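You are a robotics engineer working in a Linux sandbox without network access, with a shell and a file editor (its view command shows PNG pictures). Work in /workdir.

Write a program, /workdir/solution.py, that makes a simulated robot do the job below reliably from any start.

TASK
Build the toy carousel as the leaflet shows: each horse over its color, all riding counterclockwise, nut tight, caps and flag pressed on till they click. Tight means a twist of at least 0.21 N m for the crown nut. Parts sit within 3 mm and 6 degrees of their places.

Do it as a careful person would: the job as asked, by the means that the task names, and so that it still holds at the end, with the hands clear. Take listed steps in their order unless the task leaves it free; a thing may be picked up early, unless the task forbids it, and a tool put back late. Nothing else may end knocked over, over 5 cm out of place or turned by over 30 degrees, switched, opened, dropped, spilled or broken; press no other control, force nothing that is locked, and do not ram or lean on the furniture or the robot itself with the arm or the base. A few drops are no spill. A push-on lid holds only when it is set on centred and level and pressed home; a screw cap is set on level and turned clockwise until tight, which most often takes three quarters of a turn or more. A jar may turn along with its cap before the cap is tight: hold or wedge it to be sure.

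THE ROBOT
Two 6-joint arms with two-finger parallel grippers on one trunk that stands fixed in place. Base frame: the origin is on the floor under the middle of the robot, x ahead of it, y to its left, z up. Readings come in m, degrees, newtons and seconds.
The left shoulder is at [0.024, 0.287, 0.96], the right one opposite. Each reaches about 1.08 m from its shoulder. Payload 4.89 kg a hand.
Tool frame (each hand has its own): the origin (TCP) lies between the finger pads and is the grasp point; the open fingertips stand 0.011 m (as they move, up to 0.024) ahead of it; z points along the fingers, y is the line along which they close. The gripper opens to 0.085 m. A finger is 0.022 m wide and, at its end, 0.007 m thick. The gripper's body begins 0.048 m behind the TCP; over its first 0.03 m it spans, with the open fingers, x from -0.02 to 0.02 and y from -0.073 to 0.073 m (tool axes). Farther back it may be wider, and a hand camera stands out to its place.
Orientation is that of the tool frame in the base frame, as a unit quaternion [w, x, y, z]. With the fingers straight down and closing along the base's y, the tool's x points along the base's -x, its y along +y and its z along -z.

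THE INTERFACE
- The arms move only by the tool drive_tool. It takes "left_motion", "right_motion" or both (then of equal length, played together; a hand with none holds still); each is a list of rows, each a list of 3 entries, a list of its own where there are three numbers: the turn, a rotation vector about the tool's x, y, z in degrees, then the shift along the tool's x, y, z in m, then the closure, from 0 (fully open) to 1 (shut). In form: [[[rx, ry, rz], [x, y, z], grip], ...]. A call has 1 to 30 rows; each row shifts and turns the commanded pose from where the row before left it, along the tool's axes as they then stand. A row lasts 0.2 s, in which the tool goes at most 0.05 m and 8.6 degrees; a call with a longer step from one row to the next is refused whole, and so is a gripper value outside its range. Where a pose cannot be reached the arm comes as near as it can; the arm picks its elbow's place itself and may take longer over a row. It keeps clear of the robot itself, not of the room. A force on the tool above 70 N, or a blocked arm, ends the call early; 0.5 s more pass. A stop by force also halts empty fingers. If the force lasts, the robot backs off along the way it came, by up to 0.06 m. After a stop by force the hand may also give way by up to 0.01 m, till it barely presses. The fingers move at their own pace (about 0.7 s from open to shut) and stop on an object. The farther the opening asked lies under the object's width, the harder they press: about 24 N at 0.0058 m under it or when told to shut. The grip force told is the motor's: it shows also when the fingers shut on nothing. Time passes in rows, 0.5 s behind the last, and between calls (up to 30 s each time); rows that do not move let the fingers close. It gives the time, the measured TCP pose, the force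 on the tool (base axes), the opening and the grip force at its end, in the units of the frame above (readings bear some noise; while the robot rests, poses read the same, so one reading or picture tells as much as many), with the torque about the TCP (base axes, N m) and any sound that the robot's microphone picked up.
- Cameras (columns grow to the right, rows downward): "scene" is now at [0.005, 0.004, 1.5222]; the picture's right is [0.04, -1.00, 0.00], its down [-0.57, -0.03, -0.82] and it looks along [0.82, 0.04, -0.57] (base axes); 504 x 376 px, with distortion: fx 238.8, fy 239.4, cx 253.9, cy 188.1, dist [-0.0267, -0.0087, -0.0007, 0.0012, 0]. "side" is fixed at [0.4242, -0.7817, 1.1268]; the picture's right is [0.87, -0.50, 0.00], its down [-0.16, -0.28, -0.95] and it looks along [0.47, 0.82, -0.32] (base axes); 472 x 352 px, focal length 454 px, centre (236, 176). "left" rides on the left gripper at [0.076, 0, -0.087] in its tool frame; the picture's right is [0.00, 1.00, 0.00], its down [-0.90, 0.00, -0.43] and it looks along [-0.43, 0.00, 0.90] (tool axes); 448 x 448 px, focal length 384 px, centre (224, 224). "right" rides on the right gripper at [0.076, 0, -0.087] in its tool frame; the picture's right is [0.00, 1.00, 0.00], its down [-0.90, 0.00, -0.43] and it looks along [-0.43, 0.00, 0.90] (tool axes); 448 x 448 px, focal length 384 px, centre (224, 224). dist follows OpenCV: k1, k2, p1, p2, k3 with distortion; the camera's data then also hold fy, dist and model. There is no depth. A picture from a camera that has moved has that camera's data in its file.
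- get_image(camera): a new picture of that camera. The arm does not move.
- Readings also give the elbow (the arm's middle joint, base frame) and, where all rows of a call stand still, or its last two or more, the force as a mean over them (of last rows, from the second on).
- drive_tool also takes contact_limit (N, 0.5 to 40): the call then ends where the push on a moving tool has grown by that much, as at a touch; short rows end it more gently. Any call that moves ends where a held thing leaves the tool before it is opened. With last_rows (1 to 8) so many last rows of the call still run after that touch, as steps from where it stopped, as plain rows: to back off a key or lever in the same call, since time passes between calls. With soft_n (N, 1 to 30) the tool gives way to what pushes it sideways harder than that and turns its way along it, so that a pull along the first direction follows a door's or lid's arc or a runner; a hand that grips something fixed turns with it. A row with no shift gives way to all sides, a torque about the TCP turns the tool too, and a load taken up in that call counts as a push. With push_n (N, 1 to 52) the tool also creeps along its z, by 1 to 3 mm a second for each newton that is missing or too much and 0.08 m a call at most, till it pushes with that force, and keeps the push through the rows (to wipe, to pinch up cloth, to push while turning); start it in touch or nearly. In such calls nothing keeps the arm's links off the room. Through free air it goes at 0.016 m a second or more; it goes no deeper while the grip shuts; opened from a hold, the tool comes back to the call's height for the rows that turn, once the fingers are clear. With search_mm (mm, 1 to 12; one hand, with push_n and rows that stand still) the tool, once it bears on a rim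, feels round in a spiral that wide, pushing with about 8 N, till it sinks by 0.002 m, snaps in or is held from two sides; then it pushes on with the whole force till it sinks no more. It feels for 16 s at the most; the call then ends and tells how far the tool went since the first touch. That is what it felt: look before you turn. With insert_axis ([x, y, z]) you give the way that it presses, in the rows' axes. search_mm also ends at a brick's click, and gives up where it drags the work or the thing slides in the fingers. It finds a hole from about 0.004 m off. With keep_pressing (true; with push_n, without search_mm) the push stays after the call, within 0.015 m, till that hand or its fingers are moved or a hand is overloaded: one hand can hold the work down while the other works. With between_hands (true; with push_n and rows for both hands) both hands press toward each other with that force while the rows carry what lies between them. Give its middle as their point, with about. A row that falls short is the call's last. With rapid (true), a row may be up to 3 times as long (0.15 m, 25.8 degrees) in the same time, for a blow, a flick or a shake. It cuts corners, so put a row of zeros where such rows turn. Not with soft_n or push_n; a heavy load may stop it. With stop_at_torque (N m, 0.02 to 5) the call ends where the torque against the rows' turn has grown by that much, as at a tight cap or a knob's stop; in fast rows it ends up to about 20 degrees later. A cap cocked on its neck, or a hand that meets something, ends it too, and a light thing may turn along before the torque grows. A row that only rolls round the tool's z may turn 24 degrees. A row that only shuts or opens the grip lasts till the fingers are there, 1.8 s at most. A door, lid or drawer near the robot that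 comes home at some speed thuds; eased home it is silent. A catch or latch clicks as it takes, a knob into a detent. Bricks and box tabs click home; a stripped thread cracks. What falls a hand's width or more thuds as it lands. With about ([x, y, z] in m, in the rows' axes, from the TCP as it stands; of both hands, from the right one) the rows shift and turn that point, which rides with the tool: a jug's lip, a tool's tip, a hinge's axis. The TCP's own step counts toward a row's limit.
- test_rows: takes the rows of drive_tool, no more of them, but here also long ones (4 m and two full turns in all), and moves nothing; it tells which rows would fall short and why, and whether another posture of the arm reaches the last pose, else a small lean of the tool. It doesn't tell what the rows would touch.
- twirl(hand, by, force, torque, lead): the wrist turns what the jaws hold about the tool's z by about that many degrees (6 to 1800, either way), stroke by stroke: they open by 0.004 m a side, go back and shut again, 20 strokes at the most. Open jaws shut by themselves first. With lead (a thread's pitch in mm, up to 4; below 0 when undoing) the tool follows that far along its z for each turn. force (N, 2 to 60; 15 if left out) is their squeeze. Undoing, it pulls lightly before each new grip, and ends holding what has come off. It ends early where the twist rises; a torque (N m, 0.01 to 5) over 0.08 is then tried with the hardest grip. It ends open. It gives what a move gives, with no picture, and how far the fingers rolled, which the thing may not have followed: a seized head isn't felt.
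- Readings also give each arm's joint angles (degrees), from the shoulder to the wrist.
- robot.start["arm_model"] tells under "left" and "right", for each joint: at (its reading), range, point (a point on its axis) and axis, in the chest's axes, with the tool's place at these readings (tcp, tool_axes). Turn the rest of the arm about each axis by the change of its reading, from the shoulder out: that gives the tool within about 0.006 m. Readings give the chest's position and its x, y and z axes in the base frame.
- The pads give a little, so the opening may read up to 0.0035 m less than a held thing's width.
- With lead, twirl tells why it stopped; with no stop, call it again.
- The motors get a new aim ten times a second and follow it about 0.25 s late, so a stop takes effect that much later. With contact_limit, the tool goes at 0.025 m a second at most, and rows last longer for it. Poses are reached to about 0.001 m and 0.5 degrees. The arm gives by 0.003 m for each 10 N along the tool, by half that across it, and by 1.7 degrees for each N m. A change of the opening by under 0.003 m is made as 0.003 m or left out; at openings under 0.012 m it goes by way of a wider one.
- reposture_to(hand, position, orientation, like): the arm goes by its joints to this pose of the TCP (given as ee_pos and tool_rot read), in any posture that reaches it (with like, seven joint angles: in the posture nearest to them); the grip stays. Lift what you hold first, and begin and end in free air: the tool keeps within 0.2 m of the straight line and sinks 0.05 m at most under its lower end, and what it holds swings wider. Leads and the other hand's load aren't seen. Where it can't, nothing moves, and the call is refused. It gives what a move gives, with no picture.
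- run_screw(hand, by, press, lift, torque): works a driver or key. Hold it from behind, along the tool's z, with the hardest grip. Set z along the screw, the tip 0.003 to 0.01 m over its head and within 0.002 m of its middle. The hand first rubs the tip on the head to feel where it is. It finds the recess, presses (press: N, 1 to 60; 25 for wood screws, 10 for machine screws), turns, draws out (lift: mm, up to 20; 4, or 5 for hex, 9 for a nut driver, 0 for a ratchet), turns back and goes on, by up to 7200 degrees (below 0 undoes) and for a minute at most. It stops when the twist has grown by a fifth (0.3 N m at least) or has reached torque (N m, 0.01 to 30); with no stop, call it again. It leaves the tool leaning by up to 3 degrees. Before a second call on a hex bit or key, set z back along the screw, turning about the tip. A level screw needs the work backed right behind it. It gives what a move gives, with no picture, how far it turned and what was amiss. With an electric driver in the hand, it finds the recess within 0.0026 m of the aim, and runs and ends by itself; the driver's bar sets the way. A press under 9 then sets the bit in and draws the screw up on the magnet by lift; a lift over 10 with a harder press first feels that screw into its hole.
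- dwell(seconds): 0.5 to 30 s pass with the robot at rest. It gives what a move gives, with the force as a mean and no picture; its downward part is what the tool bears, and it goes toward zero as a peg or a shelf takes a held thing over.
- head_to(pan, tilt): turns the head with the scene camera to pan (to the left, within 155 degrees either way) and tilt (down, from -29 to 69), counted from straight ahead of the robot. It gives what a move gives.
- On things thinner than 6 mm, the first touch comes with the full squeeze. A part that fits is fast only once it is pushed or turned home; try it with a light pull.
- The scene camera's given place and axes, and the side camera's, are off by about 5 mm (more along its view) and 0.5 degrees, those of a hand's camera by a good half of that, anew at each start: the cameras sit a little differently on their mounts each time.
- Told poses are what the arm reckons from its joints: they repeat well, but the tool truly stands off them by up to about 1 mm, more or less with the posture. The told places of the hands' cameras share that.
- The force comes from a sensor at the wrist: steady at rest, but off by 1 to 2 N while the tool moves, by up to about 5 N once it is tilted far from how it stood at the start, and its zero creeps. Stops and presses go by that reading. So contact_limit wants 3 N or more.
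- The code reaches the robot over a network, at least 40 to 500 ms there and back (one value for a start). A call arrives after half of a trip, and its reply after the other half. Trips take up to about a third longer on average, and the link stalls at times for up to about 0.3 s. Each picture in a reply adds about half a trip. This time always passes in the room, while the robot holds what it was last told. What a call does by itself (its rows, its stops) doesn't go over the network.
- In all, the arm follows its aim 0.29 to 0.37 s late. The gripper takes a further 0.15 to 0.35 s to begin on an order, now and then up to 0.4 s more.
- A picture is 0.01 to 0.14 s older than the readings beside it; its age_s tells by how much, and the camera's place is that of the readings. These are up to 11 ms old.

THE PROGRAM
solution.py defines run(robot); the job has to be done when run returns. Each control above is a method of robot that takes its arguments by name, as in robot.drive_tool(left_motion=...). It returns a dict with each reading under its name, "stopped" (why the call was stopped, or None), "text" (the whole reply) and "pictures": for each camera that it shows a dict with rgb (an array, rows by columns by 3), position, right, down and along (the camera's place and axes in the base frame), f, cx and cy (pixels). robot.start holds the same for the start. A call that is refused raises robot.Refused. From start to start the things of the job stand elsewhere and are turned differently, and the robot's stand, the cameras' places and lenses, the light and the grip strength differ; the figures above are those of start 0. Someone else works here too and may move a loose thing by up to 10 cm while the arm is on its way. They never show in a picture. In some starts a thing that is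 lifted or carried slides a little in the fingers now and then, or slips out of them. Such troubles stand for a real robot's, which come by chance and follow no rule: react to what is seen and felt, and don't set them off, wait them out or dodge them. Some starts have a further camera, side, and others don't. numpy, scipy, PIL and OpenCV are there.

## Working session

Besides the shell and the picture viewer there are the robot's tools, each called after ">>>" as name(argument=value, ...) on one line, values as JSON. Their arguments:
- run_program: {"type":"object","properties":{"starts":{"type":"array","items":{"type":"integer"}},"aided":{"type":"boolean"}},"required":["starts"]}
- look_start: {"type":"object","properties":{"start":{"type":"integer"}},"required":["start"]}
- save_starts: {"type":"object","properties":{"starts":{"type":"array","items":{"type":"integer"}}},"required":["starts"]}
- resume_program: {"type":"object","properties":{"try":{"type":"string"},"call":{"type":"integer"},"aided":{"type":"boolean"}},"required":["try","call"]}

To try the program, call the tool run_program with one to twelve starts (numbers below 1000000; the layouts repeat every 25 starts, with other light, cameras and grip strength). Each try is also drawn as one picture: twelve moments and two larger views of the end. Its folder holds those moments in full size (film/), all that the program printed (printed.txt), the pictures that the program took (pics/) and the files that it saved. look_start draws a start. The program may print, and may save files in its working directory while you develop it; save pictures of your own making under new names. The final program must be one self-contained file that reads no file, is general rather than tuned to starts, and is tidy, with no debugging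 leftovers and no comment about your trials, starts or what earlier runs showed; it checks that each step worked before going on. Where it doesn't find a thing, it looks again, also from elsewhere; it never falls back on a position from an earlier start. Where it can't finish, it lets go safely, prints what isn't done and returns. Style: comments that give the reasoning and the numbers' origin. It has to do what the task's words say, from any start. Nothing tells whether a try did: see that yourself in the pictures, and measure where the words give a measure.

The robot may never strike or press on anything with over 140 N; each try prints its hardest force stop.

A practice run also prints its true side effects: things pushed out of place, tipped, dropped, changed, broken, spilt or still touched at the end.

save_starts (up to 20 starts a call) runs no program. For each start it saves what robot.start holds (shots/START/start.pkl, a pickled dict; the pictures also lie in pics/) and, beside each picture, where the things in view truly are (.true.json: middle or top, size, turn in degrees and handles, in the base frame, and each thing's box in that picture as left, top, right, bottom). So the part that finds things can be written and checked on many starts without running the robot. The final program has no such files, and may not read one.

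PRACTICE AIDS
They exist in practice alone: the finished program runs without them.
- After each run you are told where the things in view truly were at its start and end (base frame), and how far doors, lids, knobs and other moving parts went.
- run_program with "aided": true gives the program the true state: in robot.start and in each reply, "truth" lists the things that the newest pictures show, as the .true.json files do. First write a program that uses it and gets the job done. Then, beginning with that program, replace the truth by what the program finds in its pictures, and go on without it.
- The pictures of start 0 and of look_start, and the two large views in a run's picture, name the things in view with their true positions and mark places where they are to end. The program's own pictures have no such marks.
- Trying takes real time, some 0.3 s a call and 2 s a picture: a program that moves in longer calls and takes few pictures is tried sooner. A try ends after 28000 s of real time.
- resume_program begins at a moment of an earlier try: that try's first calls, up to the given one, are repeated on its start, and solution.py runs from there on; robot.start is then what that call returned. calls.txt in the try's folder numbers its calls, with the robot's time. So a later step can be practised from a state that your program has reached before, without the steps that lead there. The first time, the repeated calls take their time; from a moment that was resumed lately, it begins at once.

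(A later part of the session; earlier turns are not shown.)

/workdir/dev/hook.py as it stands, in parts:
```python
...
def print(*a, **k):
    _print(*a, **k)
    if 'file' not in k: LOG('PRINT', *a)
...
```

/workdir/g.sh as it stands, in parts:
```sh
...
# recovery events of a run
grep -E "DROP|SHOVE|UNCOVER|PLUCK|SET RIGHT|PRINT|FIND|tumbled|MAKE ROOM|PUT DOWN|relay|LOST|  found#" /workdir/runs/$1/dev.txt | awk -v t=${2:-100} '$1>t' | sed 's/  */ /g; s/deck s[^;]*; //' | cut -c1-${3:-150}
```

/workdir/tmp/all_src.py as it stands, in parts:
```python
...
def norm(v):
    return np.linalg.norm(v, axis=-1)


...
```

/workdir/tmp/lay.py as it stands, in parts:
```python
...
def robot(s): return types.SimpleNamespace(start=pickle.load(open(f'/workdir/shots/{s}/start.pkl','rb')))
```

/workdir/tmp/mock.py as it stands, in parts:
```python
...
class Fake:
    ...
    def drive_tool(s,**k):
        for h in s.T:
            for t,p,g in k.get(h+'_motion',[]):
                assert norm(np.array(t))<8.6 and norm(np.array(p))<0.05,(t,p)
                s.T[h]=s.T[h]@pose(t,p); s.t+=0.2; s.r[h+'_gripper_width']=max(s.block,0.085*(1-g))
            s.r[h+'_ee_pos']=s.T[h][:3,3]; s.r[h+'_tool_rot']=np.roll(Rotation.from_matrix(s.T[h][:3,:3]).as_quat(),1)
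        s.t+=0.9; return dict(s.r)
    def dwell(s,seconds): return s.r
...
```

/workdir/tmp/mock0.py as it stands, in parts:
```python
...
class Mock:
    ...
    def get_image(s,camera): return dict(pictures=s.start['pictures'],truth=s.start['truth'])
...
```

View /workdir/runs/032_start134/film.png

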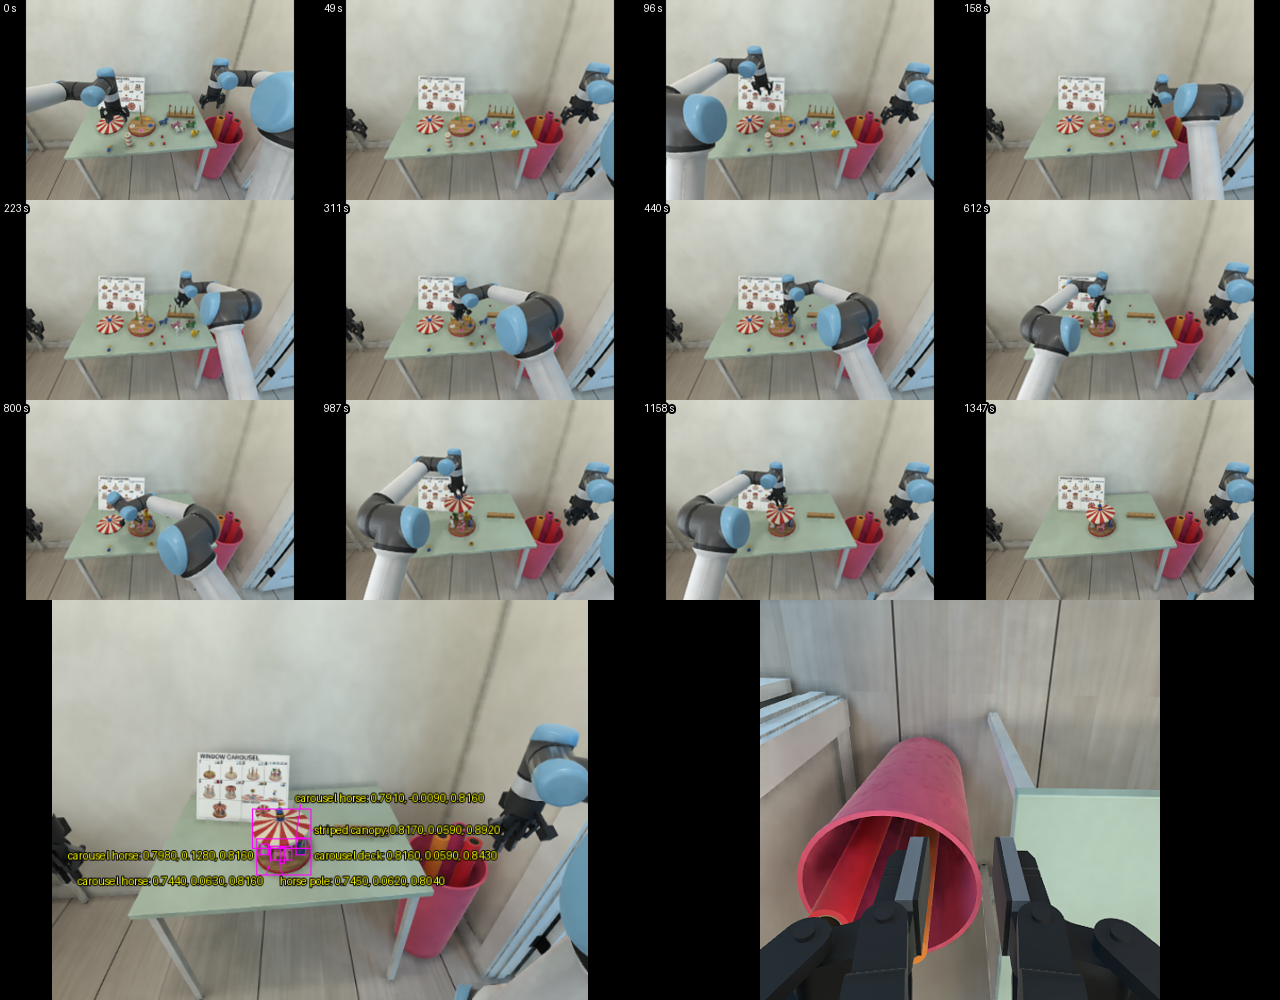

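```bash
cd /workdir; grep -c "PRESS cap" runs/03[01]_*/dev.txt runs/027_*/dev.txt runs/024*/dev.txt | grep -v ":0"; for f in $(grep -l "PRESS cap" runs/03[01]_*/dev.txt runs/027*/dev.txt); do echo == $f; grep -B14 -A12 "PRESS cap" $f | sed 's/  */ /g; s/deck s[^;]*; //' | cut -c1-170; done | head -150
```

```text
runs/027_start97/dev.txt:1
== runs/027_start97/dev.txt
 758.0 look#67 r c311 0.4s cap@white s1.00 h1.00 n62 d[0.1 0.8 0.2] l0.5 E[ 1.1 -0.4 -1.2] t0
 758.0 PLAN cap pink right cost 4.7 tilt 22/23 0.4s
 766.5 look#68 r c315 0.2s cap s1.00 h1.00 n55 d[-0.2 -0.4 0. ] l0.0 E[-0.3 -1.4 -1.2] t0
 772.8 picked w18.0
 777.6 look#69 r c320 0.6s *cap@pink s0.88 h0.71 n32 d[-0.6 -0.5 -0.3] l0.7 E[-0.7 -0.9 -1.2] t0 ; pole@pink s0.92 h0.96 n48 d[-1.4 1.5 0.6] l0.2 E[-0.6 -0.9 -0.6] t0
 779.9 look#70 r c322 0.6s *cap@pink s0.97 h0.71 n34 d[ 0.1 0. -0. ] l0.2 E[ 0.1 -0.7 -0.8] t1 ; pole@pink s0.89 h0.94 n50 d[0.1 0.1 0.1] l0.2 E[-0.5 -0.8 -0.5] t0
 786.8 down4 free h 1.7 xy-entry [0.6 0.3] xy-seat [0.6 0.3] F [-1.1 -0.3 0.4]
 788.5 push z 876.4 F [-1. -0.1 2.9]
 790.1 push z 876.3 F [-1.5 0. 6.3]
 791.7 push z 876.1 F [-1.1 0. 9.4]
 793.4 push z 876.0 F [-1.4 0.2 12.6]
 795.0 push z 873.9 F [-1.2 -0.2 13.9]
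 796.6 push z 872.2 F [-1.2 0.1 14.5]
 800.1 look#71 r c333 0.4s cap@pink s0.96 h1.00 n65 d[-0.2 0.4 0.1] l0.2 E[-0.8 -0.5 -0.4] t0
 800.1 PRESS cap@pink
 812.8 look#72 l c337 0.5s cap@pink s0.88 h1.00 n42 d[ 0.5 -0.9 1.6] l0.3 E[-0.3 -1.3 1.2] t0
 818.2 touch z 891.0 F [-0.3 -0.2 1.3]
 819.8 push z 890.9 F [-0.6 -0.3 4.1]
 821.5 push z 890.6 F [-0.6 -0.3 9.1]
 823.1 push z 890.2 F [-0.5 -0.3 12.9]
 824.7 | 343 drive_tool heard: snap
 824.7 push z 889.4 F [-0.4 -0.1 16.1]
 826.4 look#73 l c345 0.4s cap@pink s0.96 h1.00 n44 d[-0.4 0.2 -0.1] l0.2 E[-0.7 -1.1 3.1] t0
 833.2 look#74 l c349 1.5s yellow horse s0.98 h0.99 n113 d[-0.2 0.1 0.1] l0.1 E[-0.7 -0.8 1.6] t0 y-0 ; green horse s0.89 h0.90 n205 d[0. 0.8 0.1] l0.9 E[-0.9 -0.7 1.6] t
 838.3 look#75 l c351 0.7s white horse s0.78 h0.96 n85 d[-0.1 0.1 -0.4] l0.6 E[-0.5 -1.4 1.2] t0 y-1 ; pink horse s0.96 h1.00 n246 d[ 0.2 -0.5 -0.4] l0.4 E[-0.4 -1.1 1.2]
 838.3 TRUE UP True
 838.3 PLAN canopy None left cost 0.3 tilt 0/0 0.2s
```

```bash
cd /workdir; for s in 135 140; do echo == $s; awk '$2>540 && $2<1000 {printf "%s:%.1f%s ", $1, $2-p, substr($4,1,1)} {p=$2}' runs/032_start$s/calls.txt | sed 's/\([0-9]*:[0-9.]*g\) /\1\n/g' | tr '\n' '|' ; echo; done
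```

```text
== 135
241:4.3d 242:1.7d 243:4.4d 244:1.5d 245:2.7d 246:1.3d 247:1.5d 248:0.1g|249:8.0d 250:1.2d 251:3.7d 252:0.0g|253:1.7d 254:2.7d 255:1.3d 256:4.6d 257:0.1g|258:1.8d 259:0.0g|260:1.8d 261:4.5d 262:1.4d 263:1.5d 264:1.5d 265:1.5d 266:1.5d 267:1.5d 268:1.7d 269:1.6d 270:0.0g|271:3.2d 272:1.1d 273:3.5d 274:0.0g|275:1.6d 276:2.7d 277:1.3d 278:3.7d 279:0.0g|280:1.8d 281:0.0g|282:1.8d 283:4.5d 284:1.5d 285:1.5d 286:1.5d 287:1.6d 288:1.5d 289:2.1d 290:1.5d 291:0.1g|292:7.2d 293:1.4d 294:5.3d 295:0.1g|296:1.7d 297:2.7d 298:1.3d 299:4.8d 300:0.0g|301:1.9d 302:0.0g|303:1.9d 304:4.5d 305:1.4d 306:1.5d 307:1.5d 308:1.5d 309:1.5d 310:1.5d 311:1.7d 312:1.5d 313:0.1g|314:2.0d 315:4.1d 316:0.1g|317:2.5d 318:2.2d 319:1.5d 320:0.0g|321:6.2d 322:1.4d 323:2.7d 324:0.0g|325:1.7d 326:2.7d 327:1.7d 328:3.5d 329:0.0g|330:1.8d 331:4.7d 332:1.3d 333:1.5d 334:1.5d 335:1.6d 336:1.5d 337:1.5d 338:2.1d 339:1.5d 340:0.1g|341:5.4d 342:1.6d 343:6.1d 344:0.1g|345:1.6d 346:2.7d 347:1.7d 348:3.0d 349:0.0g|350:1.7d 351:4.3d 352:1.3d 353:1.5d 354:1.6d 355:1.5d 356:1.5d 357:1.5d 358:1.7d 359:1.6d 360:0.0g|361:2.3d 362:2.1d 363:0.1g|364:4.4d 365:3.3d 366:0.1g|367:2.0d 368:2.7d 369:1.3d 370:1.3d 371:2.8d 372:1.3d 373:1.5d 374:0.0g|375:6.5d 376:1.4d 377:5.1d 378:0.0g|379:2.1d 380:2.7d 381:1.3d 382:1.3d 383:2.7d 384:1.3d 385:1.6d 386:0.0g|387:2.6d 388:1.1d 389:3.7d 390:0.1g|391:2.1d 392:2.7d 393:1.4d 394:1.3d 395:2.7d 396:1.3d 397:1.5d 398:0.1g|399:6.6d 400:1.3d 401:5.1d 402:0.1g|403:2.0d 404:2.7d 405:1.3d 406:1.4d 407:2.7d 408:1.3d 409:1.5d 410:0.0g|411:3.1d 412:1.1d 413:3.7d 414:0.1g|415:2.1d 416:2.7d 417:1.5d 418:1.3d 419:2.7d 420:1.3d 421:1.6d 422:0.0g|423:1.7d 424:2.1d 425:2.2d 426:0.0g|427:3.1d 428:0.1g|429:2.0d 430:2.7d 431:0.0g|432:1.7d 433:2.7d 434:1.5d 435:4.7d 436:0.0g|437:1.6d 438:4.8d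 439:4.3d 440:3.0d 441:4.3d 442:2.3d 443:1.6d 444:1.5d 445:0.0g|446:2.0d 447:1.6d 448:3.3d 449:0.0g|450:1.7d 451:2.7d 452:1.3d 453:1.9d 454:2.5d 455:1.6d 456:1.3d 457:1.6d 458:1.7d 459:0.1g|460:3.0d 461:0.1g|462:3.0d 463:0.1g|464:4.7d 465:0.0g|466:7.6d 467:1.4d 468:4.9d 469:0.0g|470:1.8d 471:2.7d 472:1.5d 473:4.1d 
== 140
236:3.0d 237:1.5d 238:4.8d 239:0.2g|240:1.8d 241:4.6d 242:1.5d 243:1.6d 244:1.6d 245:1.7d 246:1.6d 247:1.6d 248:1.6d 249:1.9d 250:1.6d 251:0.2g|252:7.6d 253:1.7d 254:4.4d 255:0.2g|256:2.2d 257:2.8d 258:1.5d 259:3.8d 260:0.2g|261:2.0d 262:4.6d 263:1.5d 264:1.6d 265:1.6d 266:1.7d 267:1.6d 268:1.6d 269:1.9d 270:1.6d 271:0.2g|272:6.6d 273:1.4d 274:3.5d 275:0.1g|276:1.9d 277:2.9d 278:1.6d 279:3.3d 280:0.2g|281:2.0d 282:4.6d 283:1.4d 284:1.6d 285:1.7d 286:1.6d 287:1.6d 288:1.6d 289:1.7d 290:1.8d 291:1.6d 292:0.2g|293:6.1d 294:1.5d 295:4.0d 296:3.8d 297:0.2g|298:1.9d 299:2.8d 300:1.4d 301:4.4d 302:0.2g|303:1.9d 304:4.7d 305:1.4d 306:1.6d 307:1.7d 308:1.6d 309:1.7d 310:1.6d 311:1.7d 312:1.7d 313:0.1g|314:5.5d 315:1.6d 316:5.0d 317:0.2g|318:2.8d 319:2.2d 320:1.6d 321:1.6d 322:1.7d 323:1.7d 324:1.6d 325:0.1g|326:2.4d 327:1.6d 328:3.6d 329:0.1g|330:1.9d 331:2.8d 332:1.5d 333:3.7d 334:0.2g|335:2.0d 336:0.2g|337:2.0d 338:4.7d 339:1.6d 340:1.6d 341:1.6d 342:1.6d 343:1.7d 344:1.6d 345:1.6d 346:1.6d 347:0.3g|348:2.1d 349:1.8d 350:3.1d 351:0.2g|352:4.4d 353:3.6d 354:0.2g|355:2.3d 356:2.8d 357:1.4d 358:1.5d 359:2.8d 360:1.4d 361:1.6d 362:0.3g|363:6.4d 364:1.8d 365:5.6d 366:0.2g|367:2.1d 368:2.9d 369:1.6d 370:1.4d 371:2.8d 372:1.4d 373:1.6d 374:0.2g|375:3.0d 376:1.5d 377:4.4d 378:0.1g|379:2.2d 380:2.9d 381:1.4d 382:1.5d 383:2.8d 384:1.2d 385:1.6d 386:0.2g|387:3.3d 388:1.4d 389:3.6d 390:0.2g|391:2.2d 392:2.9d 393:1.6d 394:1.5d 395:2.8d 396:1.4d 397:1.6d 398:0.2g|399:7.1d 400:1.5d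 401:4.8d 402:0.2g|403:2.3d 404:2.8d 405:1.6d 406:1.4d 407:2.9d 408:1.4d 409:1.6d 410:0.2g|411:2.3d 412:1.8d 413:2.0d 414:0.2g|415:6.3d 416:1.5d 417:3.8d 418:0.3g|419:1.8d 420:2.8d 421:1.4d 422:5.1d 423:0.2g|424:1.9d 425:4.8d 426:4.4d 427:4.4d 428:2.3d 429:1.6d 430:0.2g|431:6.4d 432:1.7d 433:4.0d 434:0.2g|435:1.8d 436:2.8d 437:1.7d 438:1.8d 439:2.1d 440:1.6d 441:2.0d 442:0.2g|443:2.5d 444:0.2g|445:3.3d 446:0.1g|447:5.0d 448:0.1g|449:5.7d 450:2.9d 451:0.1g|452:1.9d 453:2.8d 454:1.7d 
```

```bash
cd /workdir; grep -n "^RELEASE\|^ROOM" src/*.py; cat dev/resume.py; cat dev.sh build.sh; python3 - <<'EOF'
import glob,os
for s in (134,135):
    print(s,[os.path.basename(f) for f in sorted(glob.glob(f'/workdir/runs/032_start{s}/pics/*.png'))][55:85])
EOF
```

```text
src/e_plan.py:34:ROOM = 14 * MM          # the fingers go down this much wider than the part (or half that),
src/e_plan.py:35:RELEASE = 9 * MM        # and let go by this much


# ---- DEV: go on from a saved state ----
def _load_states(run):
    f = open(f'/workdir/runs/{run}/states.pkl', 'rb'); S = {}
    while True:
        try: s = pickle.load(f)
        except Exception: return S
        S[s['n']] = s
_run2 = run
def run(robot):
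    name, n, limit = open('/workdir/dev/resume.txt').read().split(); _G['limit'] = float(limit); n = int(n); S = _load_states(name)
    first = pickle.load(open(f'/workdir/shots/{int(name.split("start")[1]) % 25}/start.pkl', 'rb'))
    robot.start.setdefault('arm_model', first['arm_model'])
    if 'left_ee_pos' not in robot.start: robot.start.update({k: v for k, v in robot.dwell(seconds=0.5).items() if k != 'pictures'})
    def survey(self):
        w = self.world; s = S[n + 1]; w.table = s['table']
        for arm in w.arms: arm.eye.__dict__.update([S[k] for k in S if k <= n and S[k]['arm'] == arm.name][-1]['eye'])
        for p, d in zip(w.parts, s['parts']):
            p.__dict__.update(d); p.on = None if d['on'] is None else w.parts[d['on']]
        w.bare[(w.cells[..., 0] > 0.6) & (w.cells[..., 0] < 1.0) & (abs(w.cells[..., 1]) < 0.45)] = True
    Lookout.survey = survey
    for step in ('true_up', 'bring_near'):
        def guard(self, f=getattr(Job, step)): return True if self.world.canopy.on else f(self)
        setattr(Job, step, guard)
    _run2(robot)
#!/bin/sh
cd /workdir; ./build.sh src/[a-y]_*.py dev/hook.py "$@"
#!/bin/sh
# usage: build.sh files... -> solution.py
cd /workdir; cat "$@" > solution.py; python -m pyflakes solution.py 2>/dev/null; python -c "import ast;ast.parse(open('solution.py').read())"; wc -l solution.py
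134 ['250_right.png', '256_right.png', '265_left.png', '270_left.png', '279_left.png', '283_left.png', '288_left.png', '299_left.png', '303_right.png', '309_right.png', '311_right.png', '322_right.png', '325_right.png', '331_right.png', '343_right.png', '348_right.png', '353_right.png', '355_right.png', '367_right.png', '371_right.png', '375_right.png', '378_right.png', '383_right.png', '394_right.png', '398_left.png', '401_left.png', '409_left.png', '414_left.png', '422_left.png', '426_right.png']
135 ['242_right.png', '251_right.png', '256_right.png', '261_right.png', '271_left.png', '276_left.png', '289_left.png', '294_right.png', '299_right.png', '301_right.png', '313_right.png', '317_right.png', '322_right.png', '324_right.png', '335_right.png', '339_left.png', '345_left.png', '347_left.png', '358_left.png', '361_left.png', '365_left.png', '370_right.png', '375_right.png', '386_right.png', '391_left.png', '396_left.png', '407_left.png', '411_left.png', '414_left.png', '422_left.png']
```

```bash
cd /workdir; cat > dev/probe.py <<'EOF'
import numpy as np
from scipy.spatial.transform import Rotation
def run(robot):
    def say(tag, r):
        keep = [l for l in r['text'].split('\n') if l.strip() and not l.startswith(('left_', 'chest', 'head pan', 'right_joint', 'right_elbow', 'right_tool', 'right_torque'))]
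        print(tag, ' | '.join(keep)[:600])
        for a in r.get('truth') or []:
            if 'cap' in a['name']: print('   ', a['name'], a['centre'], a['tilt'])
        return r
    r = say('start', robot.start)
    w = r['right_gripper_width']
    c = 1 - (w + 0.009) / 0.085
    r = say('release', robot.drive_tool(right_motion=[[[0, 0, 0], [0, 0, 0], c]]))
    say('pic', robot.get_image(camera='right'))
    R = Rotation.from_quat(np.roll(r['right_tool_rot'], -1)).as_matrix()
    up = (R.T @ [0, 0, 0.0225]).tolist()
    say('climb', robot.drive_tool(right_motion=[[[0, 0, 0], up, c]] * 2 + [[[0, 0, 0], [0, 0, 0], c]] * 2))
    say('pic', robot.get_image(camera='right'))
    say('dwell', robot.dwell(seconds=5))
    say('pic', robot.get_image(camera='right'))
EOF
cp dev/probe.py solution.py
```

```text
(no output)
```

>>> resume_program(try="032_start134", call=317, aided=true)

```text
start 134: the program ran to its end; ended at 762 s after 6 calls; force stops 0; side effects: none; picture: runs/033_start134/film.png
truly, at the start (base frame, m): carousel deck middle [0.817, 0.058, 0.843], turned -94.0 degrees; center column middle [0.643, 0.138, 0.792], turned -165.0 degrees; horse pole middle [0.92, -0.171, 0.799], turned 171.0 degrees; carousel horse middle [0.78, -0.202, 0.772], turned -89.0 degrees; horse pole middle [0.913, -0.219, 0.799], turned 171.0 degrees; carousel horse middle [0.826, -0.112, 0.772], turned -83.0 degrees; horse pole middle [0.905, -0.266, 0.799], turned 171.0 degrees; carousel horse middle [0.685, -0.322, 0.772], turned 113.0 degrees; horse pole middle [0.898, -0.313, 0.799], turned 171.0 degrees; carousel horse middle [0.77, -0.315, 0.772], turned -98.0 degrees; horse pole middle [0.89, -0.361, 0.799], turned 171.0 degrees;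 carousel horse middle [0.73, -0.221, 0.772], turned 94.0 degrees; striped canopy middle [0.859, 0.307, 0.768], turned -176.0 degrees; pole cap middle [1.058, -0.2, 0.748], turned 48.0 degrees; pole cap middle [0.828, -0.321, 0.748], turned 140.0 degrees; pole cap middle [0.82, -0.359, 0.748], turned 103.0 degrees
truly, at the end (base frame, m): carousel deck middle [0.816, 0.058, 0.843], turned -94.0 degrees; center column middle [0.816, 0.059, 0.822], turned -175.0 degrees; horse pole middle [0.745, 0.062, 0.804], turned -153.0 degrees; carousel horse middle [0.745, 0.062, 0.816], turned -93.0 degrees; horse pole middle [0.79, -0.009, 0.804], turned 178.0 degrees; carousel horse middle [0.79, -0.009, 0.816], turned -21.0 degrees; horse pole middle [0.798, 0.128, 0.804], turned -138.0 degrees; carousel horse middle [0.872, 0.013, 0.816], turned 51.0 degrees; horse pole middle [0.872, 0.013, 0.804], turned -179.0 degrees; carousel horse middle [0.877, 0.098, 0.816], turned 123.0 degrees; horse pole middle [0.877, 0.098, 0.804], turned -129.0 degrees; carousel horse middle [0.798, 0.128, 0.816], turned -168.0 degrees; striped canopy middle [0.859, 0.307, 0.768], turned -176.0 degrees; pole cap middle [1.058, -0.2, 0.748], turned 48.0 degrees; pole cap middle [0.798, 0.128, 0.857], turned 117.0 degrees; pole cap middle [0.79, -0.009, 0.859], turned 133.0 degrees
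start time_s: 751.4 | right_ee_pos: [0.7864, -0.0099, 0.8731] | right_wrist_force: [-0.2, -0.9, 14.2] | right_mean force: [0.07, -1.11, 14.11] | right_gripper_width: 0.0179 | right_finger_force: 32.8 | right joints allow a turn about the tool's z of: [170.0, -170.0]
    pole cap [1.058, -0.2, 0.748] 0
    pole cap [0.798, 0.128, 0.857] 0
    pole cap [0.79, -0.008, 0.858] 0
release time_s: 753.7 | right_ee_pos: [0.7864, -0.0099, 0.8735] | right_wrist_force: [0.4, -1.1, 0.2] | right_mean force: [0.31, -0.99, 0.38] | right_gripper_width: 0.0269 | right_finger_force: 0.0 | right joints allow a turn about the tool's z of: [170.0, -170.0] | heard: snap
    pole cap [1.058, -0.2, 0.748] 0
    pole cap [0.798, 0.128, 0.857] 0
    pole cap [0.79, -0.009, 0.859] 0
pic taken
    pole cap [1.058, -0.2, 0.748] 0
    pole cap [0.798, 0.128, 0.857] 0
    pole cap [0.79, -0.009, 0.859] 0
climb time_s: 755.8 | right_ee_pos: [0.7862, -0.0097, 0.9097] | right_wrist_force: [-0.3, -1.2, -0.5] | right_mean force: [-0.38, -0.89, 0.1] | right_gripper_width: 0.0269 | right_finger_force: 0.1 | right joints allow a turn about the tool's z of: [170.0, -170.0]
    pole cap [1.058, -0.2, 0.748] 0
    pole cap [0.798, 0.128, 0.857] 0
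    pole cap [0.79, -0.009, 0.859] 0
pic taken
    pole cap [1.058, -0.2, 0.748] 0
    pole cap [0.798, 0.128, 0.857] 0
    pole cap [0.79, -0.009, 0.859] 0
dwell time_s: 761.9 | right_ee_pos: [0.7862, -0.0097, 0.9096] | right_wrist_force: [-0.3, -0.8, -0.3] | right_mean force: [-0.25, -1.0, -0.39] | right_gripper_width: 0.0269 | right_finger_force: 0.0
    pole cap [1.058, -0.2, 0.748] 0
    pole cap [0.798, 0.128, 0.857] 0
    pole cap [0.79, -0.009, 0.859] 0
pic taken
    pole cap [1.058, -0.2, 0.748] 0
    pole cap [0.798, 0.128, 0.857] 0
    pole cap [0.79, -0.009, 0.859] 0
```

```bash
cd /workdir; ls runs/032_start140/film; cat >> dev/probe.py <<'EOF'
    say('shut', robot.drive_tool(right_motion=[[[0, 0, 0], [0, 0, 0], 1]]))
    # the lower edge of the tips over the cap's middle
    r = robot.dwell(seconds=0.5)
    R = Rotation.from_quat(np.roll(r['right_tool_rot'], -1)).as_matrix()
    tip = np.array(r['right_ee_pos']) + R @ [0.0105 * np.sign(-R[2, 0]), 0, 0.0238]
    by = np.array([0.7903, -0.0088, 0.8675 + 0.008]) - tip
    print('by', by)
    say('over', robot.drive_tool(right_motion=[[[0, 0, 0], (R.T @ by / 2).tolist(), 1]] * 2 + [[[0, 0, 0], [0, 0, 0], 1]] * 3))
    say('touch', robot.drive_tool(right_motion=[[[0, 0, 0], (R.T @ [0, 0, -0.002]).tolist(), 1]] * 8, contact_limit=4))
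    step = (np.array([0.15, 0.15, 0.3]) * 1e-3 * -8 * R[2]).tolist()
    for i in range(12):
        say('push', robot.drive_tool(right_motion=[[[0, 0, 0], step, 1]] + [[[0, 0, 0], [0, 0, 0], 1]] * 3))
        if i % 2: say('pic', robot.get_image(camera='scene'))
    say('climb', robot.drive_tool(right_motion=[[[0, 0, 0], up, 1]] * 3 + [[[0, 0, 0], [0, 0, 0], 1]] * 2))
    say('pic', robot.get_image(camera='right'))
EOF
sed -i "s/if 'cap' in a\['name'\]:/if 'cap' in a['name'] and abs(a['centre'][1] + 0.009) < 0.02:/; s/'right_torque'))/'right_torque', 'right joints', 'right_mean', 'right_finger'))/" dev/probe.py; cp dev/probe.py solution.py
```

```text
00_0s.png
01_42s.png
02_94s.png
03_148s.png
04_219s.png
05_306s.png
06_431s.png
07_595s.png
08_816s.png
09_959s.png
10_1141s.png
11_1332s.png
```

>>> resume_program(try="032_start134", call=317, aided=true)

```text
start 134: the program ran to its end; ended at 794 s after 30 calls; force stops 0; side effects: none; picture: runs/034_start134/film.png
truly, at the start (base frame, m): carousel deck middle [0.817, 0.058, 0.843], turned -94.0 degrees; center column middle [0.643, 0.138, 0.792], turned -165.0 degrees; horse pole middle [0.92, -0.171, 0.799], turned 171.0 degrees; carousel horse middle [0.78, -0.202, 0.772], turned -89.0 degrees; horse pole middle [0.913, -0.219, 0.799], turned 171.0 degrees; carousel horse middle [0.826, -0.112, 0.772], turned -83.0 degrees; horse pole middle [0.905, -0.266, 0.799], turned 171.0 degrees; carousel horse middle [0.685, -0.322, 0.772], turned 113.0 degrees; horse pole middle [0.898, -0.313, 0.799], turned 171.0 degrees; carousel horse middle [0.77, -0.315, 0.772], turned -98.0 degrees; horse pole middle [0.89, -0.361, 0.799], turned 171.0 degrees; carousel horse middle [0.73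, -0.221, 0.772], turned 94.0 degrees; striped canopy middle [0.859, 0.307, 0.768], turned -176.0 degrees; pole cap middle [1.058, -0.2, 0.748], turned 48.0 degrees; pole cap middle [0.828, -0.321, 0.748], turned 140.0 degrees; pole cap middle [0.82, -0.359, 0.748], turned 103.0 degrees
truly, at the end (base frame, m): carousel deck middle [0.816, 0.058, 0.843], turned -94.0 degrees; center column middle [0.816, 0.059, 0.822], turned -175.0 degrees; horse pole middle [0.745, 0.062, 0.804], turned -153.0 degrees; carousel horse middle [0.745, 0.062, 0.816], turned -93.0 degrees; horse pole middle [0.792, -0.008, 0.804], turned 178.0 degrees; carousel horse middle [0.792, -0.008, 0.817], turned -21.0 degrees; horse pole middle [0.798, 0.128, 0.804], turned -138.0 degrees; carousel horse middle [0.872, 0.013, 0.816], turned 51.0 degrees; horse pole middle [0.872, 0.013, 0.804], turned -179.0 degrees; carousel horse middle [0.877, 0.098, 0.816], turned 123.0 degrees; horse pole middle [0.877, 0.098, 0.804], turned -129.0 degrees; carousel horse middle [0.798, 0.128, 0.816], turned -168.0 degrees; striped canopy middle [0.859, 0.307, 0.768], turned -176.0 degrees; pole cap middle [1.058, -0.2, 0.748], turned 48.0 degrees; pole cap middle [0.798, 0.129, 0.857], turned 117.0 degrees; pole cap middle [0.794, -0.007, 0.859], turned 133.0 degrees
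 [0.79, -0.009, 0.859] 0
push time_s: 771.1 | right_ee_pos: [0.791, -0.009, 0.8929] | right_wrist_force: [0.2, -0.1, 4.3] | right_gripper_width: 0.0
    pole cap [0.79, -0.008, 0.859] 0
push time_s: 772.8 | right_ee_pos: [0.7922, -0.0089, 0.893] | right_wrist_force: [-0.2, -0.5, 7.5] | right_gripper_width: 0.0
    pole cap [0.792, -0.008, 0.859] 1
pic taken
    pole cap [0.792, -0.008, 0.859] 1
push time_s: 774.9 | right_ee_pos: [0.7923, -0.0085, 0.8928] | right_wrist_force: [-0.3, -0.7, 12.8] | right_gripper_width: 0.0
    pole cap [0.792, -0.008, 0.858] 1
push time_s: 776.6 | right_ee_pos: [0.7931, -0.0082, 0.8925] | right_wrist_force: [-0.3, -0.7, 15.7] | right_gripper_width: 0.0
    pole cap [0.793, -0.008, 0.858] 1
pic taken
    pole cap [0.793, -0.008, 0.858] 1
push time_s: 778.7 | right_ee_pos: [0.794, -0.0082, 0.8924] | right_wrist_force: [0.0, -0.8, 18.7] | right_gripper_width: 0.0
    pole cap [0.793, -0.008, 0.858] 2
push time_s: 780.4 | right_ee_pos: [0.7941, -0.0082, 0.8923] | right_wrist_force: [0.2, -0.6, 22.1] | right_gripper_width: 0.0
    pole cap [0.793, -0.008, 0.858] 2
pic taken
    pole cap [0.793, -0.008, 0.858] 2
push time_s: 782.4 | right_ee_pos: [0.7945, -0.0079, 0.8922] | right_wrist_force: [0.6, -0.2, 25.8] | right_gripper_width: 0.0
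    pole cap [0.794, -0.007, 0.858] 2
push time_s: 784.1 | right_ee_pos: [0.7953, -0.0075, 0.8922] | right_wrist_force: [1.1, -0.8, 28.7] | right_gripper_width: 0.0
    pole cap [0.795, -0.007, 0.858] 3
pic taken
    pole cap [0.795, -0.007, 0.858] 3
push time_s: 786.2 | right_ee_pos: [0.7955, -0.0074, 0.8921] | right_wrist_force: [1.7, -0.1, 31.6] | right_gripper_width: 0.0
    pole cap [0.795, -0.007, 0.858] 3
push time_s: 787.9 | right_ee_pos: [0.7967, -0.0073, 0.8919] | right_wrist_force: [1.4, 0.1, 34.1] | right_gripper_width: 0.0
    pole cap [0.796, -0.007, 0.858] 4
pic taken
    pole cap [0.796, -0.007, 0.858] 4
push time_s: 790.0 | right_ee_pos: [0.7971, -0.0069, 0.8918] | right_wrist_force: [1.5, -0.1, 38.9] | right_gripper_width: 0.0
    pole cap [0.796, -0.006, 0.858] 4
push time_s: 791.7 | right_ee_pos: [0.7974, -0.0065, 0.8918] | right_wrist_force: [1.7, 0.0, 42.0] | right_gripper_width: 0.0
    pole cap [0.797, -0.006, 0.858] 4
pic taken
    pole cap [0.797, -0.006, 0.858] 4
climb time_s: 794.0 | right_ee_pos: [0.7954, -0.0076, 0.9338] | right_wrist_force: [0.5, -1.5, 0.3] | right_gripper_width: 0.0
    pole cap [0.794, -0.007, 0.859] 3
pic taken
    pole cap [0.794, -0.007, 0.859] 3
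```

```bash
cd /workdir/tmp; cat > endchk.py <<'EOF'
"""python endchk.py file : lines 'start dx dy dyaw ; hx hy hyaw ... ; cx cy cz ...' in mm"""
import sys, numpy as np
for l in open(sys.argv[1]):
    if not l.strip(): continue
    a, b, c = ([float(x) for x in p.split()] for p in l.split(';'))
    H, C = np.reshape(b, (-1, 3)), np.reshape(c, (-1, 3))
    ang = np.radians(a[3] - 90 + 72 * np.arange(5)); S = a[1:3] + 72 * np.c_[np.cos(ang), np.sin(ang)]; F = np.c_[-np.sin(ang), np.cos(ang)]
    def off(p):
        k = np.linalg.norm(S - p[:2], axis=1).argmin(); return k, (p[:2] - S[k]) @ F[k], np.linalg.norm(p[:2] - S[k])
    print(int(a[0]), 'horses', ' '.join('%d:%+.1f/%.1f/y%d' % (*off(h), (h[2] - a[3] - 72 * off(h)[0] + 180) % 360 - 180) for h in H), '| caps', ' '.join('%d:%+.1f/%.1f/z%d' % (*off(h), h[2] - 857) for h in C))
EOF
cat > end032.txt <<'EOF'
134 816 59 -94; 744 63 -94 791 -9 -22 872 13 50 877 98 122 798 128 -165; 745 62 857 798 128 857 791 -8 859
135 814 20 -93; 742 23 -93 788 -47 -21 869 -24 52 873 60 123 794 90 -165; 794 90 859 870 -24 857 873 60 857
136 806 -24 -92; 734 -22 -92 782 -92 -20 863 -68 52 865 17 124 786 45 -164; 865 18 857 734 -22 857 782 -92 857
137 871 -97 178; 873 -25 178 804 -72 -110 827 -154 -38 912 -157 34 940 -76 106; 911 -156 857 803 -72 857 940 -77 857
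138 850 -41 -79; 779 -55 -79 842 -113 -7 916 -71 65 899 12 137 816 21 -152; 900 12 857 842 -112 857 916 -71 857
139 839 99 103; 909 115 103 845 172 175 773 126 -113 792 44 -41 877 37 31; 845 172 857 773 127 857 877 38 857
140 859 -56 81; 930 -64 81 888 10 153 808 -4 -133 794 -88 -63 870 -127 9; 888 10 858 931 -63 857 795 -88 857
141 793 64 1; 794 -8 1 862 43 73 835 123 145 750 122 -143 726 41 -72; 862 43 857 795 -8 857 725 40 857
142 782 -66 96; 853 -57 97 797 6 169 719 -30 -120 729 -114 -47 812 -130 24; 812 -131 857 796 5 857 719 -30 857
143 825 83 -80; 754 70 -80 815 11 -8 890 51 64 875 135 136 791 146 -152; 875 135 857 890 52 857 816 11 857
144 817 51 -95; 746 56 -95 789 -15 -23 872 4 49 879 88 121 801 121 -168; 789 -16 857 879 88 857 801 121 857
145 849 65 -108; 780 87 -107 807 6 -36 891 8 36 917 88 108 849 137 180; 892 7 857 807 6 857 918 88 857
EOF
python endchk.py end032.txt; cd ..; awk '$2>940 && $2<1200 {printf "%s:%.1f%s ", $1, $2-p, substr($4,1,1)} {p=$2}' runs/032_start140/calls.txt; awk '$1==430 || $1==414 || $1==442 || $1==451' runs/032_start140/calls.txt; ls runs/032_start140/pics/*.png | xargs -n1 basename | tail -36 | tr '\n' ' '
```

```text
134 horses 0:+1.0/1.0/y0 1:+2.3/2.3/y0 2:+0.8/0.9/y0 3:+0.7/0.8/y0 4:+0.8/1.0/y1 | caps 0:+2.0/2.2/z0 4:+0.8/1.0/z0 1:+1.9/2.0/z2
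135 horses 0:+0.8/0.8/y0 1:-0.3/0.3/y0 2:+0.4/1.6/y1 3:+1.4/1.6/y0 4:+1.2/1.4/y0 | caps 4:+1.2/1.4/z2 2:+1.0/1.3/z0 3:+1.4/1.6/z0
136 horses 0:+0.5/0.5/y0 1:+0.7/0.7/y0 2:+0.4/0.4/y0 3:+1.0/1.0/y0 4:+0.2/0.3/y0 | caps 3:+1.8/1.9/z0 0:+0.5/0.5/z0 1:+0.7/0.7/z0
137 horses 0:+0.5/0.5/y0 1:-0.6/0.8/y0 2:+0.4/0.4/y0 3:+0.4/0.8/y0 4:+1.2/1.2/y0 | caps 3:+0.2/0.7/z0 1:-0.2/0.5/z0 4:+0.2/0.3/z0
138 horses 0:+0.2/0.4/y0 1:+0.8/0.9/y0 2:+0.7/0.9/y0 3:+0.3/0.4/y0 4:-0.3/1.3/y-1 | caps 3:-0.4/1.0/z0 1:+0.7/0.9/z0 2:+0.7/0.9/z0
139 horses 0:-0.2/0.3/y0 1:+0.4/1.3/y0 2:+0.9/1.2/y0 3:+0.6/0.7/y0 4:+0.6/1.0/y0 | caps 1:+0.4/1.3/z0 2:+0.0/0.3/z0 4:+1.2/1.2/z0
140 horses 0:+3.2/3.3/y0 1:+4.1/4.1/y0 2:-0.7/1.1/y2 3:-1.0/1.1/y0 4:-0.2/0.3/y0 | caps 1:+4.1/4.1/z1 0:+4.3/4.4/z0 3:-0.5/0.7/z0
141 horses 0:-0.3/0.3/y0 1:+0.1/0.2/y0 2:-0.6/0.7/y0 3:-0.6/0.6/y0 4:-0.1/1.2/y-1 | caps 1:+0.1/0.2/z0 0:+0.7/0.7/z0 4:+0.6/0.6/z0
142 horses 0:+1.5/1.6/y1 1:+0.3/1.6/y1 2:+0.3/0.6/y0 3:+0.2/0.5/y1 4:+1.4/1.9/y0 | caps 4:+1.0/1.1/z0 1:+1.1/1.1/z0 2:+0.3/0.6/z0
143 horses 0:+0.5/0.5/y0 1:+0.1/0.7/y0 2:-0.3/0.5/y0 3:+0.2/0.2/y0 4:+0.4/0.6/y0 | caps 3:+0.2/0.2/z0 2:+0.6/0.6/z0 1:+1.1/1.2/z0
144 horses 0:+1.2/1.5/y0 1:+0.0/0.3/y0 2:+0.6/0.7/y0 3:-0.2/0.3/y0 4:-0.2/0.3/y-1 | caps 1:+0.4/0.7/z0 3:-0.2/0.3/z0 4:-0.2/0.3/z0
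145 horses 0:+0.4/0.6/y1 1:+0.7/0.8/y0 2:+0.5/1.3/y0 3:+0.9/0.9/y0 4:+0.0/0.0/y0 | caps 2:+0.7/0.7/z0 1:+0.7/0.8/z0 3:+0.6/0.9/z0
427:4.4d 428:2.3d 429:1.6d 430:0.2g 431:6.4d 432:1.7d 433:4.0d 434:0.2g 435:1.8d 436:2.8d 437:1.7d 438:1.8d 439:2.1d 440:1.6d 441:2.0d 442:0.2g 443:2.5d 444:0.2g 445:3.3d 446:0.1g 447:5.0d 448:0.1g 449:5.7d 450:2.9d 451:0.1g 452:1.9d 453:2.8d 454:1.7d 455:3.7d 456:0.2g 457:1.8d 458:4.6d 459:2.6d 460:1.4d 461:1.6d 462:0.3g 463:1.8d 464:1.8d 465:0.2g 466:1.8d 467:3.4d 468:53.1t 469:1.1d 470:1.6d 471:0.2g 472:2.0d 473:0.2g 474:1.8d 475:3.4d 476:52.9t 477:1.0d 478:1.6d 479:0.2g 480:2.1d 481:0.2g 482:1.8d 483:3.5d 414 904.5 s get_image
430 947.3 s get_image
442 973.6 s get_image
451 993.5 s get_image
409_right.png 413_left.png 422_left.png 426_left.png 434_left.png 438_left.png 447_left.png 451_right.png 459_right.png 463_right.png 468_left.png 473_left.png 480_left.png 485_right.png 493_right.png 495_right.png 497_right.png 499_right.png 502_right.png 507_right.png 514_right.png 517_right.png 524_right.png 526_right.png 533_right.png 535_right.png 542_right.png 544_right.png 550_right.png 554_left.png 559_left.png 568_right.png 573_right.png 578_right.png 582_right.png 592_right.png 
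```

```bash
cd /workdir; cat > solution.py <<'EOF'
def run(robot):
    for cam in ('scene', 'left', 'right'):
        for a in robot.get_image(camera=cam).get('truth') or []:
            if any(k in a['name'] for k in ('deck', 'carousel horse')): print(cam[0], a['name'][9:], a['centre'][:2], a['yaw'], 't', a['tilt'])
EOF
```

```text
(no output)
```

>>> resume_program(try="032_start140", call=414, aided=true)

```text
start 140: the program ran to its end; ended at 905 s after 3 calls; force stops 0; side effects: none; picture: runs/035_start140/film.png
truly, at the start (base frame, m): carousel deck middle [0.859, -0.056, 0.843], turned 80.0 degrees; center column middle [0.639, 0.121, 0.792], turned 146.0 degrees; horse pole middle [1.012, -0.275, 0.799], turned 148.0 degrees; carousel horse middle [0.633, -0.205, 0.772], turned -121.0 degrees; horse pole middle [0.987, -0.316, 0.799], turned 148.0 degrees; carousel horse middle [0.752, -0.288, 0.772], turned -106.0 degrees; horse pole middle [0.962, -0.356, 0.799], turned 148.0 degrees; carousel horse middle [0.691, -0.41, 0.772], turned 91.0 degrees; horse pole middle [0.937, -0.397, 0.799], turned 148.0 degrees; carousel horse middle [0.744, -0.399, 0.772], turned -91.0 degrees; horse pole middle [0.912, -0.438, 0.799], turned 148.0 degrees; carousel horse middle [0.841, -0.272, 0.772], turned 98.0 degrees; striped canopy middle [0.845, 0.271, 0.768], turned -97.0 degrees; pole cap middle [0.646, 0.029, 0.748], turned -84.0 degrees; pole cap middle [0.646, -0.275, 0.748], turned -66.0 degrees; pole cap middle [0.646, -0.408, 0.748], turned 33.0 degrees
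truly, at the end (base frame, m): carousel deck middle [0.859, -0.056, 0.843], turned 80.0 degrees; center column middle [0.858, -0.055, 0.822], turned 123.0 degrees; horse pole middle [0.795, -0.088, 0.804], turned 156.0 degrees; carousel horse middle [0.93, -0.067, 0.816], turned 80.0 degrees; horse pole middle [0.808, -0.005, 0.804], turned 167.0 degrees; carousel horse middle [0.891, 0.008, 0.816], turned 152.0 degrees; horse pole middle [0.87, -0.127, 0.804], turned 177.0 degrees; carousel horse middle [0.808, -0.005, 0.816], turned -135.0 degrees; horse pole middle [0.892, 0.008, 0.804], turned -175.0 degrees; carousel horse middle [0.794, -0.088, 0.816], turned -63.0 degrees; horse pole middle [0.93, -0.067, 0.804], turned -167.0 degrees; carousel horse middle [0.87, -0.127, 0.816], turned 9.0 degrees; striped canopy middle [0.845, 0.271, 0.768], turned -97.0 degrees; pole cap middle [0.892, 0.008, 0.857], turned -94.0 degrees; pole cap middle [0.93, -0.067, 0.857], turned -18.0 degrees; pole cap middle [0.795, -0.088, 0.857], turned 20.0 degrees
s deck [0.859, -0.056] 80.0 t 0
s horse [0.93, -0.067] 80.0 t 0
s horse [0.891, 0.008] 152.0 t 0
s horse [0.808, -0.005] -135.0 t 0
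s horse [0.794, -0.088] -63.0 t 0
s horse [0.87, -0.127] 9.0 t 0
l deck [0.859, -0.056] 80.0 t 0
l horse [0.93, -0.067] 80.0 t 0
l horse [0.891, 0.008] 152.0 t 0
l horse [0.808, -0.005] -135.0 t 0
l horse [0.794, -0.088] -63.0 t 0
l horse [0.87, -0.127] 9.0 t 0
r deck [0.859, -0.056] 80.0 t 0
r horse [0.93, -0.067] 80.0 t 0
r horse [0.891, 0.008] 152.0 t 0
r horse [0.808, -0.005] -135.0 t 0
r horse [0.794, -0.088] -63.0 t 0
r horse [0.87, -0.127] 9.0 t 0
```

>>> resume_program(try="032_start140", call=456, aided=true)

```text
start 140: the program ran to its end; ended at 1005 s after 3 calls; force stops 0; side effects: cs nut is still touched; picture: runs/036_start140/film.png
truly, at the start (base frame, m): carousel deck middle [0.859, -0.056, 0.843], turned 80.0 degrees; center column middle [0.639, 0.121, 0.792], turned 146.0 degrees; horse pole middle [1.012, -0.275, 0.799], turned 148.0 degrees; carousel horse middle [0.633, -0.205, 0.772], turned -121.0 degrees; horse pole middle [0.987, -0.316, 0.799], turned 148.0 degrees; carousel horse middle [0.752, -0.288, 0.772], turned -106.0 degrees; horse pole middle [0.962, -0.356, 0.799], turned 148.0 degrees; carousel horse middle [0.691, -0.41, 0.772], turned 91.0 degrees; horse pole middle [0.937, -0.397, 0.799], turned 148.0 degrees; carousel horse middle [0.744, -0.399, 0.772], turned -91.0 degrees; horse pole middle [0.912, -0.438, 0.799], turned 148.0 degrees; carousel horse middle [0.841, -0.272, 0.772], turned 98.0 degrees; striped canopy middle [0.845, 0.271, 0.768], turned -97.0 degrees; pole cap middle [0.646, 0.029, 0.748], turned -84.0 degrees; pole cap middle [0.646, -0.275, 0.748], turned -66.0 degrees; pole cap middle [0.646, -0.408, 0.748], turned 33.0 degrees
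truly, at the end (base frame, m): carousel deck middle [0.859, -0.056, 0.843], turned 80.0 degrees; center column middle [0.858, -0.055, 0.822], turned 123.0 degrees; horse pole middle [0.795, -0.088, 0.804], turned 156.0 degrees; carousel horse middle [0.93, -0.067, 0.816], turned 80.0 degrees; carousel horse middle [0.891, 0.008, 0.816], turned 152.0 degrees; horse pole middle [0.87, -0.127, 0.804], turned 177.0 degrees; carousel horse middle [0.808, -0.005, 0.816], turned -135.0 degrees; carousel horse middle [0.794, -0.088, 0.816], turned -63.0 degrees; horse pole middle [0.93, -0.067, 0.804], turned -167.0 degrees; carousel horse middle [0.87, -0.127, 0.816], turned 9.0 degrees; striped canopy middle [0.859, -0.056, 0.892], turned -120.0 degrees; pole cap middle [0.93, -0.067, 0.857], turned -18.0 degrees; pole cap middle [0.795, -0.088, 0.857], turned 20.0 degrees; pole cap middle [0.87, -0.127, 0.857], turned -134.0 degrees; pole cap middle [0.808, -0.005, 0.857], turned -94.0 degrees; crown nut middle [0.859, -0.056, 0.977], turned 72.0 degrees
s deck [0.859, -0.056] 80.0 t 0
s horse [0.93, -0.067] 80.0 t 0
s horse [0.891, 0.008] 152.0 t 0
s horse [0.808, -0.005] -135.0 t 0
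s horse [0.794, -0.088] -63.0 t 0
s horse [0.87, -0.127] 9.0 t 0
l deck [0.859, -0.056] 80.0 t 0
l horse [0.93, -0.067] 80.0 t 0
l horse [0.891, 0.008] 152.0 t 0
l horse [0.808, -0.005] -135.0 t 0
l horse [0.794, -0.088] -63.0 t 0
l horse [0.87, -0.127] 9.0 t 0
r deck [0.859, -0.056] 80.0 t 0
r horse [0.93, -0.067] 80.0 t 0
r horse [0.891, 0.008] 152.0 t 0
r horse [0.808, -0.005] -135.0 t 0
r horse [0.794, -0.088] -63.0 t 0
r horse [0.87, -0.127] 9.0 t 0
```

```bash
cd /workdir; cat solution.py; awk '$1>=456 {printf "%s:%.1f%s ", $1, $2-p, substr($4,1,1)} {p=$2}' runs/032_start140/calls.txt; sed -i "s/('scene', 'left', 'right')/('scene',)/" solution.py
```

```text
def run(robot):
    for cam in ('scene', 'left', 'right'):
        for a in robot.get_image(camera=cam).get('truth') or []:
            if any(k in a['name'] for k in ('deck', 'carousel horse')): print(cam[0], a['name'][9:], a['centre'][:2], a['yaw'], 't', a['tilt'])
456:0.2g 457:1.8d 458:4.6d 459:2.6d 460:1.4d 461:1.6d 462:0.3g 463:1.8d 464:1.8d 465:0.2g 466:1.8d 467:3.4d 468:53.1t 469:1.1d 470:1.6d 471:0.2g 472:2.0d 473:0.2g 474:1.8d 475:3.4d 476:52.9t 477:1.0d 478:1.6d 479:0.2g 480:2.1d 481:0.2g 482:1.8d 483:3.5d 484:53.1t 485:1.1d 486:1.6d 487:0.2g 488:2.1d 489:0.2g 490:1.8d 491:3.4d 492:14.8t 493:1.0d 494:1.6d 495:0.2g 496:9.9d 497:1.5d 498:4.7d 499:0.1g 500:1.9d 501:2.8d 502:1.7d 503:8.2d 504:0.2g 505:1.8d 506:4.2d 507:1.2d 508:1.8d 509:4.7d 510:1.5d 511:4.6d 512:0.2g 513:1.9d 514:2.8d 515:1.4d 516:4.2d 517:0.2g 518:1.9d 519:4.6d 520:1.2d 521:1.7d 522:0.1g 523:1.7d 524:1.5d 525:2.4d 526:0.2g 527:2.6d 528:2.1d 529:1.6d 530:1.7d 531:1.6d 532:1.6d 533:1.6d 534:2.2d 535:1.6d 536:0.2g 537:5.1d 
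```

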